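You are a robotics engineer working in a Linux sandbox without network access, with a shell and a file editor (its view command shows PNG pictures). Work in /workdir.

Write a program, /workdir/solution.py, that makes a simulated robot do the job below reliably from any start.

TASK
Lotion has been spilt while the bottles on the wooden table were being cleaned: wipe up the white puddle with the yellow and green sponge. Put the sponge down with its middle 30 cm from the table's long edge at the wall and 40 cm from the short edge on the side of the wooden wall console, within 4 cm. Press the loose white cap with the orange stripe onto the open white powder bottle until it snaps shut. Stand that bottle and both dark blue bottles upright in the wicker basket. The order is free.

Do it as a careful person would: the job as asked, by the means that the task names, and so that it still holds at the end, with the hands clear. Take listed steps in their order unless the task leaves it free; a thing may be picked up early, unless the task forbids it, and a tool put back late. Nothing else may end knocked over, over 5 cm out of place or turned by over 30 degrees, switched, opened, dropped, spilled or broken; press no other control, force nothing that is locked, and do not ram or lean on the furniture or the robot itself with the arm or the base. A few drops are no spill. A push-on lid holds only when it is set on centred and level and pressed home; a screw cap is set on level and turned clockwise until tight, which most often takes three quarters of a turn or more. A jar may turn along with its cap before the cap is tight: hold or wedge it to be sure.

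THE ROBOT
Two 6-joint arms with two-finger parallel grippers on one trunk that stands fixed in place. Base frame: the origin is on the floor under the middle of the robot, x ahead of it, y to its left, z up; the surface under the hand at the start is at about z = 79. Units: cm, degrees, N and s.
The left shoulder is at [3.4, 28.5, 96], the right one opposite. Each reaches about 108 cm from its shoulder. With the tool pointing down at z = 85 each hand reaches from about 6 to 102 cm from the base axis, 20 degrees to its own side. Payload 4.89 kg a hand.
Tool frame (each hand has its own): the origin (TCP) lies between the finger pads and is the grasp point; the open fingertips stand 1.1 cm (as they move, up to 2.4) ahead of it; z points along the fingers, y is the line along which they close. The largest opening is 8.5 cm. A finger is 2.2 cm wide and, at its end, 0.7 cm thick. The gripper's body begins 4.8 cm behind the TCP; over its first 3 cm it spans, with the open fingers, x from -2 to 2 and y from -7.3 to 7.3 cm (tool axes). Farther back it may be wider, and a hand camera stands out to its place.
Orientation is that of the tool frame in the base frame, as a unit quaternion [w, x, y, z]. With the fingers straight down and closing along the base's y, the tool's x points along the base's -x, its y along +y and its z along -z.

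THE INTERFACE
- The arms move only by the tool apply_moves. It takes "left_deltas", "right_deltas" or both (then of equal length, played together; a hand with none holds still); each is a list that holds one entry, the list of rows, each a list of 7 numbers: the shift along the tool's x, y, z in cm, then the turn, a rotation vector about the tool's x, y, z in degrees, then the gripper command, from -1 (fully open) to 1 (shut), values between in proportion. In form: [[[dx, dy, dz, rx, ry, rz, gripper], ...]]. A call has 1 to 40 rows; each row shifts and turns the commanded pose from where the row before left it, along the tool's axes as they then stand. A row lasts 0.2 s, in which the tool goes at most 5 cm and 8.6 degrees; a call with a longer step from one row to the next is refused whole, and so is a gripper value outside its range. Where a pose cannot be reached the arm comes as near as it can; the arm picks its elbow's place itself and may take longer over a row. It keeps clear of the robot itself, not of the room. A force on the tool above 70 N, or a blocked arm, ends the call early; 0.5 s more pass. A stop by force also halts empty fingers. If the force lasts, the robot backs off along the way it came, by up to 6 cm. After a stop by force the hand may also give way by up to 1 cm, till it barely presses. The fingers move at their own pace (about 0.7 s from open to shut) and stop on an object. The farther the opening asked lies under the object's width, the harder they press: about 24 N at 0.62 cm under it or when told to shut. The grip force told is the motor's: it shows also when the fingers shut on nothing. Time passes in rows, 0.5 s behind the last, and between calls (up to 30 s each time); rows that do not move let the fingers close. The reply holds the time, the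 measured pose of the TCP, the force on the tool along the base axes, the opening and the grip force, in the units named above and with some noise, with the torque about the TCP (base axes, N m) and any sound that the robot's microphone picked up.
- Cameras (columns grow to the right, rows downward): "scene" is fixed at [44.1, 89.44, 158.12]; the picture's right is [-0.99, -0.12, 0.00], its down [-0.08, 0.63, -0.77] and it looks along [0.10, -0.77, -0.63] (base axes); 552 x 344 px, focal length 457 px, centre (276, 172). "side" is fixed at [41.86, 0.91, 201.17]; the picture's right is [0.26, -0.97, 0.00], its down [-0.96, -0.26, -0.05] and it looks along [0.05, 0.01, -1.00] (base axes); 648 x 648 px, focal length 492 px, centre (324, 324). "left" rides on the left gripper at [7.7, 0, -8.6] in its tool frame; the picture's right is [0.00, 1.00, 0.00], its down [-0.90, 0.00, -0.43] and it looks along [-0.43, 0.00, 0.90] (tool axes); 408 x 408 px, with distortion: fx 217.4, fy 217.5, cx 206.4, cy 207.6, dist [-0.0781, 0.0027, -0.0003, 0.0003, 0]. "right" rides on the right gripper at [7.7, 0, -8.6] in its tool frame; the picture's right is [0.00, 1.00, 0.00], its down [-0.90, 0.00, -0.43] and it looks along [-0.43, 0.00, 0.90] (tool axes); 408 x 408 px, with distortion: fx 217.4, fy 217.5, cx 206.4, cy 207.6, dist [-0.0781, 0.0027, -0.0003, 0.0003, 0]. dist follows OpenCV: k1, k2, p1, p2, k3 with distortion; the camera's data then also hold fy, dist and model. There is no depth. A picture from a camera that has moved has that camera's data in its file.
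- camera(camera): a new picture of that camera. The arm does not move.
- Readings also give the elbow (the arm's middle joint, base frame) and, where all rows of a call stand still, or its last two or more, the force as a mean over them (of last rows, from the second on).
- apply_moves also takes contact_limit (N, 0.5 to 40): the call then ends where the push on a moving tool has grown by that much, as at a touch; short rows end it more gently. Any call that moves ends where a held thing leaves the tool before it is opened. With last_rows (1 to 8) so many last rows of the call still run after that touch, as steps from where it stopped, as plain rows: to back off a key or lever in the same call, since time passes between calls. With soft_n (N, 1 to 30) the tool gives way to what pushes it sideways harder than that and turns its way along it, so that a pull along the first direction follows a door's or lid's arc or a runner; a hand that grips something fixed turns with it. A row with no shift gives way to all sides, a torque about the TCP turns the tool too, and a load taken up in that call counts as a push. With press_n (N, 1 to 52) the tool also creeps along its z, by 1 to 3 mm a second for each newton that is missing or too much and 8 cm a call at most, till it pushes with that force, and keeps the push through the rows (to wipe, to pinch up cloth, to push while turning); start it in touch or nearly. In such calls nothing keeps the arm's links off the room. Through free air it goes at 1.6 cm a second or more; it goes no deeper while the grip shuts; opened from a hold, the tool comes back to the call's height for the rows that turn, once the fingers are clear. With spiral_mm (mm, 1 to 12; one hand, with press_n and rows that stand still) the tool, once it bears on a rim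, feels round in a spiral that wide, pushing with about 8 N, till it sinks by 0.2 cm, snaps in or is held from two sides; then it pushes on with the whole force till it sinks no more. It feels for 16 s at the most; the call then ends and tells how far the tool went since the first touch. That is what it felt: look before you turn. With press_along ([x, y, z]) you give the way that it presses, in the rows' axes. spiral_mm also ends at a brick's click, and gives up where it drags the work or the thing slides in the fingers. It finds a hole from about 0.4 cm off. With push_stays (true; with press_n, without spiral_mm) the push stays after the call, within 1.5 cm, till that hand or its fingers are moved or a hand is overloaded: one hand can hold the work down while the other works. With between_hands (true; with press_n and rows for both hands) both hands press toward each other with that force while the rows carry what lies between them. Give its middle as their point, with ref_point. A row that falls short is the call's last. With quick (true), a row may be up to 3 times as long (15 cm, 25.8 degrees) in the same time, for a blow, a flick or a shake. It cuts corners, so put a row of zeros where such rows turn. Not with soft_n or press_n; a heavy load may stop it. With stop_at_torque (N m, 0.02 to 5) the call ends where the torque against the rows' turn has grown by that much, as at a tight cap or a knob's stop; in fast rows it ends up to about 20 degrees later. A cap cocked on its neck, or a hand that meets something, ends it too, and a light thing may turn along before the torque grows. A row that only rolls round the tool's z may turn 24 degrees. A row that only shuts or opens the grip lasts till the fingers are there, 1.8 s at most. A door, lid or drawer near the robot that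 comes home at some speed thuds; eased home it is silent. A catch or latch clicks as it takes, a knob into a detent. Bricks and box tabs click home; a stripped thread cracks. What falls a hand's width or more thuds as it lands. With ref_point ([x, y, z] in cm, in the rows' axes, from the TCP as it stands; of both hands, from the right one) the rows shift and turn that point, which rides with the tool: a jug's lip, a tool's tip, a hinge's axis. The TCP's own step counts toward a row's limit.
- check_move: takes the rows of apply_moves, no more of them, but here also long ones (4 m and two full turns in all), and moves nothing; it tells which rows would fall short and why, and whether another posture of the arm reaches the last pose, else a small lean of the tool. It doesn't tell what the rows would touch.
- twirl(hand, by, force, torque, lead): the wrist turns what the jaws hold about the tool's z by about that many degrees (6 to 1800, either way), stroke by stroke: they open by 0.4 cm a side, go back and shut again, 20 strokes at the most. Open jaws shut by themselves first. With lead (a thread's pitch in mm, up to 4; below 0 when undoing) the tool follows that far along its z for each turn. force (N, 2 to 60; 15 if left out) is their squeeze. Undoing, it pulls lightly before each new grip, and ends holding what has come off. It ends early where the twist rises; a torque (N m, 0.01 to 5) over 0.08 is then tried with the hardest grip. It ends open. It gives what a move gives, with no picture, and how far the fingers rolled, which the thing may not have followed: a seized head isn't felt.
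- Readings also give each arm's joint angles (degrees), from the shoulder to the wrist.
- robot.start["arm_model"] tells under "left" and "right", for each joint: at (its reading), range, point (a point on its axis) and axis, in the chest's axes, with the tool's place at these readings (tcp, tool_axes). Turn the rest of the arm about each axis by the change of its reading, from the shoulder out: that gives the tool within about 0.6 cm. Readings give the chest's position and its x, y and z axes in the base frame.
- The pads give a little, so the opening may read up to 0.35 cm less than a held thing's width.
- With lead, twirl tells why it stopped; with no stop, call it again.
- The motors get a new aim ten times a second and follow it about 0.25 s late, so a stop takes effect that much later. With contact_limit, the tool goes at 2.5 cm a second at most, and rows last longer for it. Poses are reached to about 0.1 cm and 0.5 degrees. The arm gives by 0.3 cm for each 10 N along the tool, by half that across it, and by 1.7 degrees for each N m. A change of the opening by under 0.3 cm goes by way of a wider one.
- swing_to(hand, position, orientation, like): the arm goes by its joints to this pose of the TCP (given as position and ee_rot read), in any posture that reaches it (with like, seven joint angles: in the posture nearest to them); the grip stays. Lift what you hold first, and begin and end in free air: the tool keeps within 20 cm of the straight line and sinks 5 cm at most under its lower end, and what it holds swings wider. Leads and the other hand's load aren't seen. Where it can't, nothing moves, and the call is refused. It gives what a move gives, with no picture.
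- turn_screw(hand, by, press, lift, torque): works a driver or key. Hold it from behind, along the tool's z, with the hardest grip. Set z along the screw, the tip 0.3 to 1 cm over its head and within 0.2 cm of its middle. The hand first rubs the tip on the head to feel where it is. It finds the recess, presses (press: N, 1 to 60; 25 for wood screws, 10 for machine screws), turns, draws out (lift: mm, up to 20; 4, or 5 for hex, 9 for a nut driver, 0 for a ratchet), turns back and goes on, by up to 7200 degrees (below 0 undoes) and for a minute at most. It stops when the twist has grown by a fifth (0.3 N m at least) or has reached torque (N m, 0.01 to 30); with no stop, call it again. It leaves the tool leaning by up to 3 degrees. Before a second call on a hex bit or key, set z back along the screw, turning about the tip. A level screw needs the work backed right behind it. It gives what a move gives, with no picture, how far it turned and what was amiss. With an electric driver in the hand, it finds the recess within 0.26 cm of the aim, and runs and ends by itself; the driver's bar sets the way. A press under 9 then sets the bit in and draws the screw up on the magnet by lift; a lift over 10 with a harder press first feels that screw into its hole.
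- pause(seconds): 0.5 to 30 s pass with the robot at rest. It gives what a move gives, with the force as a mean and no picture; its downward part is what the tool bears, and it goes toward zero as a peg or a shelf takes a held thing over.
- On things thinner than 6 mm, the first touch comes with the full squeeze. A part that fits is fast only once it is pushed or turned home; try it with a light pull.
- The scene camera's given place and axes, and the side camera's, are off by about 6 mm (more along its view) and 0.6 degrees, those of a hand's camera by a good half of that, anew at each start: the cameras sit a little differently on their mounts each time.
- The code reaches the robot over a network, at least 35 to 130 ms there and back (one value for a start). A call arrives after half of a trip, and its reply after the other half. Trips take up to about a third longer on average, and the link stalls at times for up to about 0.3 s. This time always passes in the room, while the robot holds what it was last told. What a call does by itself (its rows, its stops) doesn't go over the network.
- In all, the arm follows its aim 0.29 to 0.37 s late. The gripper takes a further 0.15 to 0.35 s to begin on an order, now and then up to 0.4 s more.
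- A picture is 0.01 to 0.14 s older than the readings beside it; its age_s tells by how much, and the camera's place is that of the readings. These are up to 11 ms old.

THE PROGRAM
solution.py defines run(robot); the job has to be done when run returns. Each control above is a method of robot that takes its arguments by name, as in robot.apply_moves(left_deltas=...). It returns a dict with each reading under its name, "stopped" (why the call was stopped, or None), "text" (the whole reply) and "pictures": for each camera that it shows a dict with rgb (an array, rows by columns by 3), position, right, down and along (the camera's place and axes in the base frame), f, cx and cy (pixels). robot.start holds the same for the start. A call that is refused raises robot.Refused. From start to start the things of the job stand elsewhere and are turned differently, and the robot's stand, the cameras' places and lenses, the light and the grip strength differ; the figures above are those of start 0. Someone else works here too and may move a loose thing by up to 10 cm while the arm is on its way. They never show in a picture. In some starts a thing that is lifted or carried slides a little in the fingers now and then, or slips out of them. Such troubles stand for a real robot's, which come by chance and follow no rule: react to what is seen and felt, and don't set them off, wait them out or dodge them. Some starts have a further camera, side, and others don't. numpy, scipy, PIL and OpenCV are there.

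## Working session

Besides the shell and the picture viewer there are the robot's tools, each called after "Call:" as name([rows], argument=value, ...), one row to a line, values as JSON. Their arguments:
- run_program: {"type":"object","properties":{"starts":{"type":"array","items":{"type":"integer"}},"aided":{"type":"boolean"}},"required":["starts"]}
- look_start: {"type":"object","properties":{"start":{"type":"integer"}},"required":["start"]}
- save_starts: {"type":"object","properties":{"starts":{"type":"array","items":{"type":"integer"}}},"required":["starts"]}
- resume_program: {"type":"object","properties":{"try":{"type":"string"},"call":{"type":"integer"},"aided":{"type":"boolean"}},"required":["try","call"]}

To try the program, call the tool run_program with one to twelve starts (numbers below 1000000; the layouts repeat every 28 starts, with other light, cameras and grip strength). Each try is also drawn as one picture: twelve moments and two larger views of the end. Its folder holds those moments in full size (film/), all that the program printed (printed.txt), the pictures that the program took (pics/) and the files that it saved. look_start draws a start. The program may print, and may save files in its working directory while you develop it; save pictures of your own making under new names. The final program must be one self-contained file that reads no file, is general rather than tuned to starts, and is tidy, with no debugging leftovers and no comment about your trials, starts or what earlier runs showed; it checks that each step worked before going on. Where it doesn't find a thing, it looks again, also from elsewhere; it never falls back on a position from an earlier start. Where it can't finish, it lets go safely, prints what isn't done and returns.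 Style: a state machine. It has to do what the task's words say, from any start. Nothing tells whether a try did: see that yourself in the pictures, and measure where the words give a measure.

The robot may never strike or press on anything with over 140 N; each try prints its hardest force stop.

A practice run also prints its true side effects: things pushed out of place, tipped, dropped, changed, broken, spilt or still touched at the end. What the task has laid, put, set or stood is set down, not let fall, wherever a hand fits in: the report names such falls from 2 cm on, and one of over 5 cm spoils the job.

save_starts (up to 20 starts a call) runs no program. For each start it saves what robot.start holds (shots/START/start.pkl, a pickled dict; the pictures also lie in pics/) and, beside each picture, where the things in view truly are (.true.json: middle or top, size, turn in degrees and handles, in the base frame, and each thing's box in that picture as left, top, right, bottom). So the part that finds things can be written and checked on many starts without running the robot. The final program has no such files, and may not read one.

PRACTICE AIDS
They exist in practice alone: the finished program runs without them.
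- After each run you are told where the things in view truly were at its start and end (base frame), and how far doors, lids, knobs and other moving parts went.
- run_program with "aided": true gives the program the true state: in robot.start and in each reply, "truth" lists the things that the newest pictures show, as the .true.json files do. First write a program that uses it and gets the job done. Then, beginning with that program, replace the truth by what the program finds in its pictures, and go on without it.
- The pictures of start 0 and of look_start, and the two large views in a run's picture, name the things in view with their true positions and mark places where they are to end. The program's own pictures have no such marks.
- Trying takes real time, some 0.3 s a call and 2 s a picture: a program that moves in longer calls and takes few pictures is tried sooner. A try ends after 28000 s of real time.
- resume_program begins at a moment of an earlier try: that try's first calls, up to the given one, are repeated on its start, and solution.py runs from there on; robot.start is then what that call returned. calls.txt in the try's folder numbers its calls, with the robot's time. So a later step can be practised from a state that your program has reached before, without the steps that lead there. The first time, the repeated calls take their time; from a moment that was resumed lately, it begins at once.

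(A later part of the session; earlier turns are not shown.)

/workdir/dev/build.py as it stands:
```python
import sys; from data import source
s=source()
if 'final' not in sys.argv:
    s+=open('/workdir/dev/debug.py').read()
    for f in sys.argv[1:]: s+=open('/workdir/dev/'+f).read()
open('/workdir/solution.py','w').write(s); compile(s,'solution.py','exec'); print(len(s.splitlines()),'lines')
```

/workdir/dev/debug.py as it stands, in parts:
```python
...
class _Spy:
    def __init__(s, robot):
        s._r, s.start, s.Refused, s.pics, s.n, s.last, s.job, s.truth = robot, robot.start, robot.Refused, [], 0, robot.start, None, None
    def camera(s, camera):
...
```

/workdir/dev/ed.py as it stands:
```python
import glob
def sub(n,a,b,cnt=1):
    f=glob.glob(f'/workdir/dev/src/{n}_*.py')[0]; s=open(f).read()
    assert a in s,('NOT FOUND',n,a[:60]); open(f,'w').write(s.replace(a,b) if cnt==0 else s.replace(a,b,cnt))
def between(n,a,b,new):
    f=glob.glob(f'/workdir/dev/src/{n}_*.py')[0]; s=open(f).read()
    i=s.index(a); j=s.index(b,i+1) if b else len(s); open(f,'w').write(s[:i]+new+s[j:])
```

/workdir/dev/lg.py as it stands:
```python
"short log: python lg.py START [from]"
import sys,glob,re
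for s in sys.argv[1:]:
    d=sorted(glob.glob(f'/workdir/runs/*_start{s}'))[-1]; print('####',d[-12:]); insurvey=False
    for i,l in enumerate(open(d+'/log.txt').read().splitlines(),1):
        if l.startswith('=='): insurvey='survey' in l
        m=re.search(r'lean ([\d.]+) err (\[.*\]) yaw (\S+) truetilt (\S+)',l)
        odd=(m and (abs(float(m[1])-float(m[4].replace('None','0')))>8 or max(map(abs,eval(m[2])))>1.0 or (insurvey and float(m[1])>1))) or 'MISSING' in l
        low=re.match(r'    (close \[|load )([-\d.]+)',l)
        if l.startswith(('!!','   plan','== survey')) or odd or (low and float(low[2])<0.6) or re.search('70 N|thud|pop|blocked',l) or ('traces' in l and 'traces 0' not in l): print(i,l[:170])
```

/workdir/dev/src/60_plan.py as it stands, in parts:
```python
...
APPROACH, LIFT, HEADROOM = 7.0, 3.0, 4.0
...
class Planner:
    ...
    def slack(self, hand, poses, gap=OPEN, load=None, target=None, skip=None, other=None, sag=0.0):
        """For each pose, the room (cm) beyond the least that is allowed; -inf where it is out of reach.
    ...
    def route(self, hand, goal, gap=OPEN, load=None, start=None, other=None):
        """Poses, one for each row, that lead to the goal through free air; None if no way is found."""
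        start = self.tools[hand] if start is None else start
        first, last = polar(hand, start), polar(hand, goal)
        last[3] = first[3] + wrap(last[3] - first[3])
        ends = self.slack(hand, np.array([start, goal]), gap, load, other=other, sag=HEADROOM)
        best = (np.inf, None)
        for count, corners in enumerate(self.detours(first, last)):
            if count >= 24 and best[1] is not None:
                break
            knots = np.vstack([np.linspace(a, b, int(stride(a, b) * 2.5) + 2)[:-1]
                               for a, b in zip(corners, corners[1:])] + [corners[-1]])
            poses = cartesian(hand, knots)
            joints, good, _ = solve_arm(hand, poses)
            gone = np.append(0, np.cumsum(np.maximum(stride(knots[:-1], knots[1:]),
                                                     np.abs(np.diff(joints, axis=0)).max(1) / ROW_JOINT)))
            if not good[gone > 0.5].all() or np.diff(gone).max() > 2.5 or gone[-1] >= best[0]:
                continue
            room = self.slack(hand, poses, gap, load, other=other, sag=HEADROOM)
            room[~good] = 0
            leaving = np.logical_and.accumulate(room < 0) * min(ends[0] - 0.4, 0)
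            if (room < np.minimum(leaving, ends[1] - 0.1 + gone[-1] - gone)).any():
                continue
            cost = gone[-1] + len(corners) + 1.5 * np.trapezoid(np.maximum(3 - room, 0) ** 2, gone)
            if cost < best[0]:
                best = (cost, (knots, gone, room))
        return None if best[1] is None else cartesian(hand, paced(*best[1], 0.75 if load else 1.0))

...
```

View /workdir/dev/m1.png

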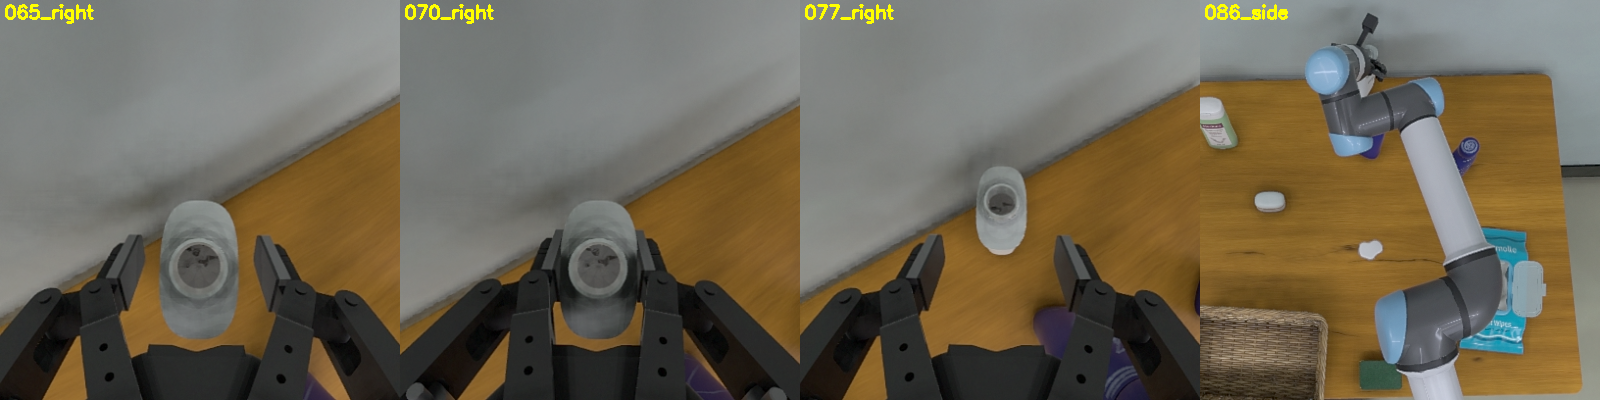

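```bash
cd /workdir/dev; cat > e1.py <<'E'
from ed import *
sub(60,"""            leaving = np.logical_and.accumulate(room < 0) * min(ends[0] - 0.4, 0)
""","""            leaving = np.where(np.logical_and.accumulate(room < 0), min(room[0] - 0.4, 0), 0)
""")
sub(60,"""        ends = self.slack(hand, np.array([start, goal]), gap, load, other=other, sag=HEADROOM)
""","")
sub(60,"""            if (room < np.minimum(leaving, ends[1] - 0.1 + gone[-1] - gone)).any():""","""            if (room < np.minimum(leaving, room[-1] - 0.1 + gone[-1] - gone)).any():""")
E
sed -n '/def route/,/def detours/p' src/60_plan.py | grep -n "room\|good"
```

```text
14:            joints, good, _ = solve_arm(hand, poses)
17:            if not good[gone > 0.5].all() or np.diff(gone).max() > 2.5 or gone[-1] >= best[0]:
19:            room = self.slack(hand, poses, gap, load, other=other, sag=HEADROOM)
20:            room[~good] = 0
21:            leaving = np.logical_and.accumulate(room < 0) * min(ends[0] - 0.4, 0)
22:            if (room < np.minimum(leaving, ends[1] - 0.1 + gone[-1] - gone)).any():
24:            cost = gone[-1] + len(corners) + 1.5 * np.trapezoid(np.maximum(3 - room, 0) ** 2, gone)
26:                best = (cost, (knots, gone, room))
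```

```bash
cd /workdir/dev; cat >> e1.py <<'E'
sub(60,"if not good[gone > 0.5].all() or np.diff","if not (good[-1] and good[gone > 0.5].all()) or np.diff")
sub(60,"            room[~good] = 0\n","            room[~good] = room[good][0]\n")
E
python e1.py; python - <<'E'
s=open('/workdir/dev/debug.py').read()
s=s.replace('''        s._r, s.start, s.Refused''','''        if len(robot.start.get("pictures") or ()) < 3:
            robot.start["pictures"] = {c: robot.camera(camera=c)["pictures"][c] for c in ("scene", "side", "left", "right")}
        s._r, s.start, s.Refused''')
open('/workdir/dev/debug.py','w').write(s)
E
python build.py
```

```text
1986 lines
```

Call:
run_program(starts=[513], aided=true)

```text
start 513: the program ran to its end; ended at 439 s after 214 calls; force stops 0; side effects: none; picture: runs/028_start513/film.png
truly, at the start (base frame, cm): sponge middle [30.3, -13.1, 80.6]; wooden table top [65.0, 15.0, 79.0], turned -90.0 degrees; powder bottle middle [100.5, -11.2, 86.3], turned -31.0 degrees; wicker basket middle [34.5, 16.1, 84.5], turned 85.0 degrees; lotion bottle middle [85.8, -11.6, 88.4], turned 58.0 degrees; lotion bottle middle [77.5, -31.8, 88.4], turned -57.0 degrees; bottle cap middle [77.5, -31.8, 97.5], turned -57.0 degrees; bottle cap middle [85.8, -11.6, 97.5], turned 58.0 degrees; wet wipe middle [50.1, -39.5, 82.6], its own corners [[44.1, -36.8, 81.6], [56.2, -38.3, 81.6], [56.6, -34.7, 82.7], [45.4, -35.7, 83.1]], 47% lying open; wet wipe middle [49.8, -39.8, 81.5], its own corners [[43.5, -40.0, 81.6], [55.8, -41.7, 81.7], [55.2, -46.5, 81.5], [42.9, -45.1, 81.5]], 66% lying open; wet wipe middle [49.6, -41.8, 81.5], its own corners [[43.5, -40.0, 81.6], [55.8, -41.5, 81.6], [56.4, -36.6, 81.4],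 [44.1, -35.0, 81.4]], 67% lying open; wipes lid middle [48.9, -47.1, 84.5], turned to 163.2 degrees (shut 0.0, open 172.0); wet wipes pack middle [49.7, -40.8, 81.2], turned -7.0 degrees
truly, at the end (base frame, cm): sponge middle [74.3, -19.8, 80.6]; wooden table top [65.0, 15.0, 79.0], turned -90.0 degrees; powder bottle middle [30.0, 16.5, 87.1], turned 170.0 degrees; wicker basket middle [34.5, 16.1, 84.5], turned 85.0 degrees; lotion bottle middle [33.6, 6.6, 89.2], turned -5.0 degrees; lotion bottle middle [35.0, 25.6, 89.2], turned 175.0 degrees; wipes lid middle [48.9, -47.1, 84.5], turned to 163.2 degrees (shut 0.0, open 172.0)
truly, parts that move: wipes lid turns from 0 (shut) to 172 (open) degrees: 163.2 at the start, 163.2 to 163.2 on the way, 163.2 at the end; flip lid turns from 0 (shut) to 150 (open) degrees: -0 at the start, -0 to -0 on the way, -0 at the end
The job is done.
calls 214 t 438.8 cpu 31
```

Call:
resume_program(try="027_start512", call=68, aided=true)

```text
start 512: the program ran to its end; ended at 708 s after 383 calls; force stops 0; side effects: none; picture: runs/029_start512/film.png
truly, at the start (base frame, cm): sponge middle [39.9, -15.8, 80.6]; wooden table top [60.0, 15.0, 79.0], turned -90.0 degrees; powder bottle middle [78.5, 26.8, 86.3], turned -101.0 degrees; wicker basket middle [41.1, 32.0, 84.5], turned -156.0 degrees; lotion bottle middle [78.1, -3.1, 88.4], turned -7.0 degrees; lotion bottle middle [89.1, -23.5, 88.4], turned -32.0 degrees; flip lid middle [91.0, 30.2, 96.9], turned to -0.0 degrees (shut 0.0, open 150.0); nail brush middle [70.0, 47.0, 80.7], turned -20.0 degrees; bottle cap middle [78.1, -3.1, 97.5], turned -7.0 degrees; lotion bottle middle [91.0, 30.2, 87.7], turned -90.0 degrees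; bottle cap middle [67.0, 12.0, 81.0], turned -90.0 degrees
truly, at the end (base frame, cm): sponge middle [70.0, -19.9, 80.6]; wooden table top [60.0, 15.0, 79.0], turned -90.0 degrees; powder bottle middle [41.1, 31.8, 87.1], turned -111.0 degrees; wicker basket middle [41.1, 32.0, 84.5], turned -156.0 degrees; lotion bottle middle [50.0, 35.5, 89.2], turned -64.0 degrees; lotion bottle middle [32.8, 28.1, 89.2], turned 111.0 degrees; bottle cap middle [50.0, 35.5, 98.3], turned -64.0 degrees; wipes lid middle [43.9, -47.1, 84.5], turned to 163.2 degrees (shut 0.0, open 172.0)
truly, parts that move: flip lid turns from 0 (shut) to 150 (open) degrees: -0 at the start, -0 to -0 on the way, -0 at the end; wipes lid turns from 0 (shut) to 172 (open) degrees: 163.2 at the start, 163.2 to 163.2 on the way, 163.2 at the end; spray bottle trigger turns from 0 (shut) to 20 (open) degrees: -0 at the start, -0 to -0 on the way, -0 at the end
Not done: capping the powder bottle.
calls 379 t 708.0 cpu 44
```

```bash
cd /workdir/dev; python lg.py 513 512 | cut -c1-150; grep -A1 "    load" ../runs/028_start513/log.txt | grep -v "^--" | cut -c1-130; grep "    cap " ../runs/029_start512/log.txt | cut -c1-130 | head -3
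```

```text
#### 028_start513
1 == survey 
40    plan powder bottle put right 4.6 [149.0, -40.0, 0.0] 4.1
57     powder bottle [104.0, -13.3, 88.9] yaw 146 lean 41.2 err [3.49, -2.14, -0.43] yaw -3 truetilt 0
62    plan powder bottle put right 4.6 [149.0, -40.0, 0.0] 4.1
78     powder bottle [103.9, -13.3, 88.9] yaw 144 lean 41.2 err [3.44, -2.04, -0.54] yaw -5 truetilt 0
83    plan powder bottle put right 4.5 [150.0, -40.0, 0.0] 4.1
105     powder bottle [36.0, 16.1, 101.6] yaw -4 lean 18.2 err [1.4, -0.1, 0.82] yaw 1 truetilt 1
115    plan cap cap left 0.1 [-90.0, -0.0, 0.0] 4.1
149    plan blue bottle put right 0.1 [58.0, 15.0, 0.0] 4.1
183    plan other blue bottle put right 0.1 [-58.0, -0.0, 0.0] 4.1
216    plan sponge wipe right 0.3 [89.0, -0.0, 0.0] 6.4
257 == survey 
#### 029_start512
1 == survey 
38    plan other blue bottle put left 0.2 [-7.0, 15.0, 0.0] 4.1
75    plan blue bottle put right 0.1 [-31.0, 15.0, 0.0] 4.1
101    plan blue bottle put right 0.1 [-31.0, 15.0, 0.0] 4.1
137    plan sponge wipe right 0.1 [87.0, -0.0, 0.0] 6.4
181    plan powder bottle relay left 3.1 [-26.0, -0.0, 0.0] 4.1
218    plan powder bottle put left 0.0 [-57.0, -0.0, 0.0] 4.1
253    plan powder bottle relay left 0.5 [69.0, 0.0, -0.0] 4.1
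288    plan powder bottle put left 0.0 [-30.0, 0.0, 0.0] 4.1
323    plan powder bottle relay left 0.6 [69.0, 0.0, 0.0] 4.1
357    plan powder bottle put left 0.0 [-31.0, 0.0, 0.0] 4.1
391 == survey 
428 == survey 
462 == survey 
496 == survey 
530 == survey 
    load 0.69
    powder bottle [104.0, -13.3, 88.9] yaw 146 lean 41.2 err [3.49, -2.14, -0.43] yaw -3 truetilt 0
    load 0.69
    powder bottle [103.9, -13.3, 88.9] yaw 144 lean 41.2 err [3.44, -2.04, -0.54] yaw -5 truetilt 0
    load 0.71
    powder bottle [100.2, -11.2, 89.5] yaw 149 lean 0.6 err [0.04, -0.08, 0.1] yaw 0 truetilt 0
    load 0.67
    powder bottle [36.0, 16.1, 101.6] yaw -4 lean 18.2 err [1.4, -0.1, 0.82] yaw 1 truetilt 1
    load 0.88
    cap [35.6, 15.8, 99.7] yaw 171 lean 0.8 err [0.08, 0.04, 0.02] yaw -0 truetilt 0
    load 0.92
    blue bottle [85.8, -11.5, 91.8] yaw 58 lean 0.7 err [0.01, 0.03, 0.04] yaw -0 truetilt 0
    load 0.84
    blue bottle [33.5, 6.6, 102.4] yaw -5 lean 1.5 err [-0.14, 0.14, -0.5] yaw -1 truetilt 0
    load 0.94
    other blue bottle [77.9, -31.9, 91.6] yaw 122 lean 1.6 err [0.24, -0.07, -0.19] yaw -1 truetilt 0
    load 0.89
    other blue bottle [35.7, 25.7, 103.7] yaw -4 lean 1.0 err [0.19, -0.08, 0.02] yaw -0 truetilt 2
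    load 0.84
    sponge [74.4, -19.6, 83.8] yaw -1 lean 5.1 err [-0.11, 0.05, -0.25] yaw 0 truetilt None
    cap [61.8, 34.2, 81.0] yaw 4 lean 90.0 
    cap [61.8, 34.3, 81.0] yaw 4 lean 90.0 
    cap [61.8, 34.2, 81.0] yaw 4 lean 90.0 
```

```bash
cd /workdir/dev; ls; wc -l src/*; cat src/10_head.py src/20_shapes.py
```

```text
a.txt
a1.py
b.txt
build.py
cast.pkl
cast2.pkl
clutter58.pkl
clutter59.pkl
clutter60.pkl
clutter62.pkl
clutter65.pkl
clutter66.pkl
cols.pkl
common.py
crop.py
data.py
debug.py
e1.py
e2.py
e3.py
e4.py
e5.py
e6.py
ed.py
geo.py
h_drop.py
h_sh.py
h_stick.py
h_wipe.py
lg.py
lib0.py
m1.png
m2.png
m3.png
mont.py
o1.txt
o2.txt
p1.txt
p2.txt
pv.py
rep.py
replay.py
solution_fallback1.py
solution_fallback2.py
src
src_v1
src_v2
src_v3
src_v4
t_23.py
t_capcost.py
t_cast.py
t_cast2.py
t_close.py
t_col.py
t_det.py
t_eval.py
t_lean.py
t_lean2.py
t_m.py
t_marks.py
t_moved.py
t_mv.py
t_pack.py
t_park.py
t_plan.py
t_slide.py
t_start.py
t_start2.py
t_tr.py
t_view.py
t_why.py
t_x.py
w414_1.pkl
w414_2.pkl
  114 src/10_head.py
  122 src/20_shapes.py
   92 src/30_arm.py
  142 src/40_view.py
   82 src/45_world.py
  331 src/50_fit.py
  365 src/60_plan.py
  132 src/70_body.py
  180 src/75_eyes.py
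  364 src/80_job.py
 1924 total
"""Wipe up the lotion, cap the powder bottle and stand three bottles in the basket.

The program keeps a model of the table (World), made by fitting known shapes to camera pictures
(Eyes), plans collision-free moves in that model (Planner), plays them (Body) and works through
the job as a state machine (Job). Units are cm, degrees and N; places are in the base frame.
"""
import contextlib
import functools
import itertools
import re
from collections import Counter, namedtuple

import cv2
import numpy as np
from scipy import ndimage
from scipy.cluster.hierarchy import fcluster, linkage
from scipy.spatial.transform import Rotation

HANDS = ("left", "right")
SIDE = {"left": 1.0, "right": -1.0}
UP = np.array([0.0, 0.0, 1.0])

TABLE_Z = 79.0
TABLE_SIZE = (80.0, 150.0)
TALLEST = 28
FRONT_X = 16.5
BASKET_FLOOR = 0.8
SPILL_STEP = 0.2
SPONGE_FROM_WALL, SPONGE_FROM_END = 30.0, 40.0


class Trouble(Exception):
    """A step did not go as planned; the state machine looks again and decides anew."""


class Dropped(Trouble):
    """The thing in the hand has left the fingers."""

    def __init__(self, name):
        super().__init__("the %s left the fingers" % name)
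        self.name = name


# ------------------------------------------------------------------ geometry

def wrap(angle, period=360.0):
    return (angle + period / 2) % period - period / 2


def heading(vector):
    return np.degrees(np.arctan2(vector[..., 1], vector[..., 0]))


def flat(angle):
    """The level unit vector with this heading."""
    return np.array([np.cos(np.radians(angle)), np.sin(np.radians(angle)), 0.0])


def turn(axis, angle):
    """Rotation matrix about x (0), y (1) or z (2); a stack of them for an array of angles."""
    c, s = np.cos(np.radians(angle)), np.sin(np.radians(angle))
    i, j = (axis + 1) % 3, (axis + 2) % 3
    out = np.zeros(np.shape(c) + (3, 3))
    out[..., axis, axis] = 1
    out[..., i, i], out[..., i, j], out[..., j, i], out[..., j, j] = c, -s, s, c
    return out


def frame(rotation, position):
    out = np.zeros(np.broadcast_shapes(np.shape(rotation)[:-2], np.shape(position)[:-1]) + (4, 4))
    out[..., :3, :3], out[..., :3, 3], out[..., 3, 3] = rotation, position, 1
    return out


def inverse(pose):
    return frame(pose[:3, :3].T, -pose[:3, :3].T @ pose[:3, 3])


def apply(pose, points):
    """Points of a frame in the base frame; a stack of frames gives a stack of point sets."""
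    return points @ np.swapaxes(pose[..., :3, :3], -1, -2) + pose[..., None, :3, 3]


def shifted(pose, shift):
    return frame(pose[:3, :3], pose[:3, 3] + shift)


def rotation_of(vector):
    return cv2.Rodrigues(np.radians(np.asarray(vector, float)))[0]


def gulf(a, b):
    """How far two poses are apart, in cm and degrees."""
    step = inverse(a) @ b
    return np.array([np.linalg.norm(step[:3, 3]), np.degrees(Rotation.from_matrix(step[:3, :3]).magnitude())])


def angle_between(a, b):
    return np.degrees(np.arccos(np.clip(a @ b, -1, 1)))


def tool_pose(position, azimuth, tilt=0.0, roll=0.0):
    """Tool frame with the fingers down, leaning by tilt toward azimuth, the camera behind them."""
    lean = turn(2, azimuth) @ turn(0, roll) @ turn(1, -np.asarray(tilt))
    return frame(lean * [-1, 1, -1], position)


def tool_angles(pose):
    """Azimuth, tilt and roll that tool_pose needs for this orientation."""
    lean = pose[:3, :3] * [-1, 1, -1]
    return np.degrees([np.arctan2(-lean[0, 1], lean[1, 1]), np.arctan2(lean[2, 0], lean[2, 2]),
                       np.arcsin(np.clip(lean[2, 1], -1, 1))])


# ------------------------------------------------------------------ the things

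def ring(z, a, b, power, count=32):
    """A rounded oblong with half-axes a and b at height z."""
    t = (np.arange(count) + 0.5) * 2 * np.pi / count
    c, s = np.cos(t), np.sin(t)
    r = (np.abs(c) ** power + np.abs(s) ** power) ** (-1 / power)
    return np.stack([a * r * c, b * r * s, np.full(count, z)], 1)


class Shape:
    """A solid made of convex parts, each a stack of sections (z, a, b, power), its foot at z = 0."""

    def __init__(self, name, colour, *parts, slack=0.07):
        self.name, self.colour, self.slack = name, colour, slack
        self.parts = [np.vstack([ring(*section) for section in part]) for part in parts]
        self.corners = np.vstack(self.parts)
        self.profile = np.array([section for part in parts for section in part], float)
        self.height = self.profile[-1, 0]
        self.half = np.append(self.profile[:, 1:3].max(0), self.height / 2)
        levels = np.linspace(0, self.height, int(self.height / 1.5) + 2)
        self.skin = np.vstack([ring(z, *self.section(z), count=16) for z in levels])

    def section(self, z):
        return [np.interp(z, self.profile[:, 0], self.profile[:, k]) for k in (1, 2, 3)]

    def distance(self, points):
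        """Roughly the signed distance of points (in the shape's frame) from its surface."""
        x, y, z = np.moveaxis(np.abs(points - [0, 0, self.height / 2]), -1, 0)
        a, b, power = self.section(points[..., 2])
        corner = b * np.minimum(1, (2 / power) ** 0.8)
        u, v = x - a + corner, y - b + corner
        side = np.hypot(np.maximum(u, 0), np.maximum(v, 0)) + np.minimum(np.maximum(u, v), 0) - corner
        end = z - self.height / 2
        return np.hypot(np.maximum(side, 0), np.maximum(end, 0)) + np.minimum(np.maximum(side, end), 0)


SHOULDER = 13.0
CAP_SECTIONS = [(0, 3.5, 2.04, 2.8), (2.9, 3.5, 2.04, 2.8), (3.5, 3.35, 1.92, 2.8), (3.9, 2.9, 1.6, 2.8),
                (4.1, 2.0, 1.0, 2.8)]
POWDER_PARTS = ([(0, 3.3, 1.8, 2.8), (0.5, 3.6, 2.05, 2.8), (3, 3.65, 2.1, 2.8), (10, 3.3, 1.95, 2.8)],
                [(10, 3.3, 1.95, 2.8), (12.7, 3.5, 2.04, 2.8), (SHOULDER, 3.4, 1.95, 2.8)])

CAP = Shape("cap", "white", CAP_SECTIONS)
POWDER = Shape("powder bottle", "white", *POWDER_PARTS, [(SHOULDER + 0.01, 1.3, 1.3, 2), (14.7, 1.3, 1.3, 2)])
CAPPED = Shape("capped powder bottle", "white", *POWDER_PARTS,
               [(SHOULDER + 0.01 + z, *rest) for z, *rest in CAP_SECTIONS])
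BLUE = Shape("blue bottle", "blue",
             [(0, 3.4, 1.85, 2.7), (0.5, 3.75, 2.15, 2.7), (2, 3.85, 2.2, 2.7), (12, 3.85, 2.2, 2.7),
              (13.5, 3.55, 2.18, 2.5), (16, 2.4, 2.05, 2.1)],
             [(16, 2.4, 2.05, 2.1), (17.2, 2.0, 2.0, 2)],
             [(17.2, 2.0, 2.0, 2), (19.4, 2.0, 2.0, 2), (19.6, 1.8, 1.8, 2)])
GREEN = Shape("green bottle", "pale", [(0, 3.3, 1.7, 3), (0.6, 3.65, 1.95, 3), (18.2, 3.65, 1.95, 3),
                                       (18.8, 3.3, 1.7, 3)], slack=0.15)
SPONGE = Shape("sponge", "sponge", [(0, 4.7, 3.2, 9), (3.2, 4.7, 3.2, 9)], slack=0.15)
BASKET = Shape("basket", "wicker", [(0, 15.0, 9.0, 9), (10.3, 17.0, 11.0, 9), (11.0, 16.6, 10.6, 9)],
               slack=0.3)
BASKET_HULL = Shape("basket", "wicker", [(0, 15.0, 9.0, 99), (10.3, 17.0, 11.0, 99), (11.0, 17.0, 11.0, 99)])
BASKET_WALL = 1.4

# Spots on the cap's orange stripe and in its socket: the spot, white on both sides of it, and its normal.
STRIPE = ring(2.65, 3.5, 2.04, 2.8, 24)
CAP_MARKS = np.vstack([np.stack([STRIPE, STRIPE - 0.9 * UP, STRIPE + 0.7 * UP, STRIPE * [0.1, 0.5, 0]], 1),
                       [[[0, y, 0], [-2.3, y, 0], [2.3, y, 0], -UP] for y in np.linspace(-0.6, 0.6, 8)]])

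# How a thing can rest: the axis about which it has tipped from upright, and how far.
UPRIGHT, FLAT, EDGE, INVERTED = (0, 0), (0, 90), (1, 90), (0, 180)
LEANING = tuple(itertools.product((0, 1), (20, 45, 70)))
TIPPING = 14.0  # a bottle that leans less than this falls back on its foot


def resting(shape, x, y, yaw, rest=UPRIGHT, ground=TABLE_Z):
    """Pose of a shape that rests on the ground with its middle over (x, y)."""
    rotation = turn(2, yaw) @ turn(*rest)
    middle = rotation[:, 2] * shape.half[2]
    return frame(rotation, [x - middle[0], y - middle[1], ground - (shape.corners @ rotation[2]).min()])


class Thing:
    """A shape at a pose."""

    def __init__(self, shape, pose):
        self.shape, self.pose = shape, pose

    @property
    def middle(self):
        return self.pose[:3, 3] + self.pose[:3, 2] * self.shape.half[2]

    @property
    def yaw(self):
        return heading(self.pose[:3, 0])

    @property
    def lean(self):
        return angle_between(self.pose[:3, 2], UP)

    @property
    def upright(self):
        return self.lean < 12

    def parts(self):
        return [apply(self.pose, part) for part in self.shape.parts]

    def local(self, points):
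        return (points - self.pose[:3, 3]) @ self.pose[:3, :3]

    def distance(self, points):
        local = self.local(points)
        if self.shape is not BASKET:
            return self.shape.distance(local)
        at_wall = np.minimum(local, [np.inf, np.inf, BASKET.height - 1])
        a, b, _ = BASKET.section(at_wall[..., 2])
        inner = np.minimum(np.minimum(a - np.abs(local[..., 0]), b - np.abs(local[..., 1])),
                           (a + b - 2.2 - np.abs(local[..., 0]) - np.abs(local[..., 1])) / np.sqrt(2))
        above = np.maximum(local[..., 2] - BASKET.height, 0)
        return np.maximum(BASKET_HULL.distance(local), np.hypot(np.maximum(inner - BASKET_WALL, 0), above) - 1e-3)

    def holds(self, point):
        """Whether the point lies within this thing's outline as seen from above."""
        return bool((np.abs(self.local(point)[:2]) < self.shape.half[:2] - 1.5).all())
```

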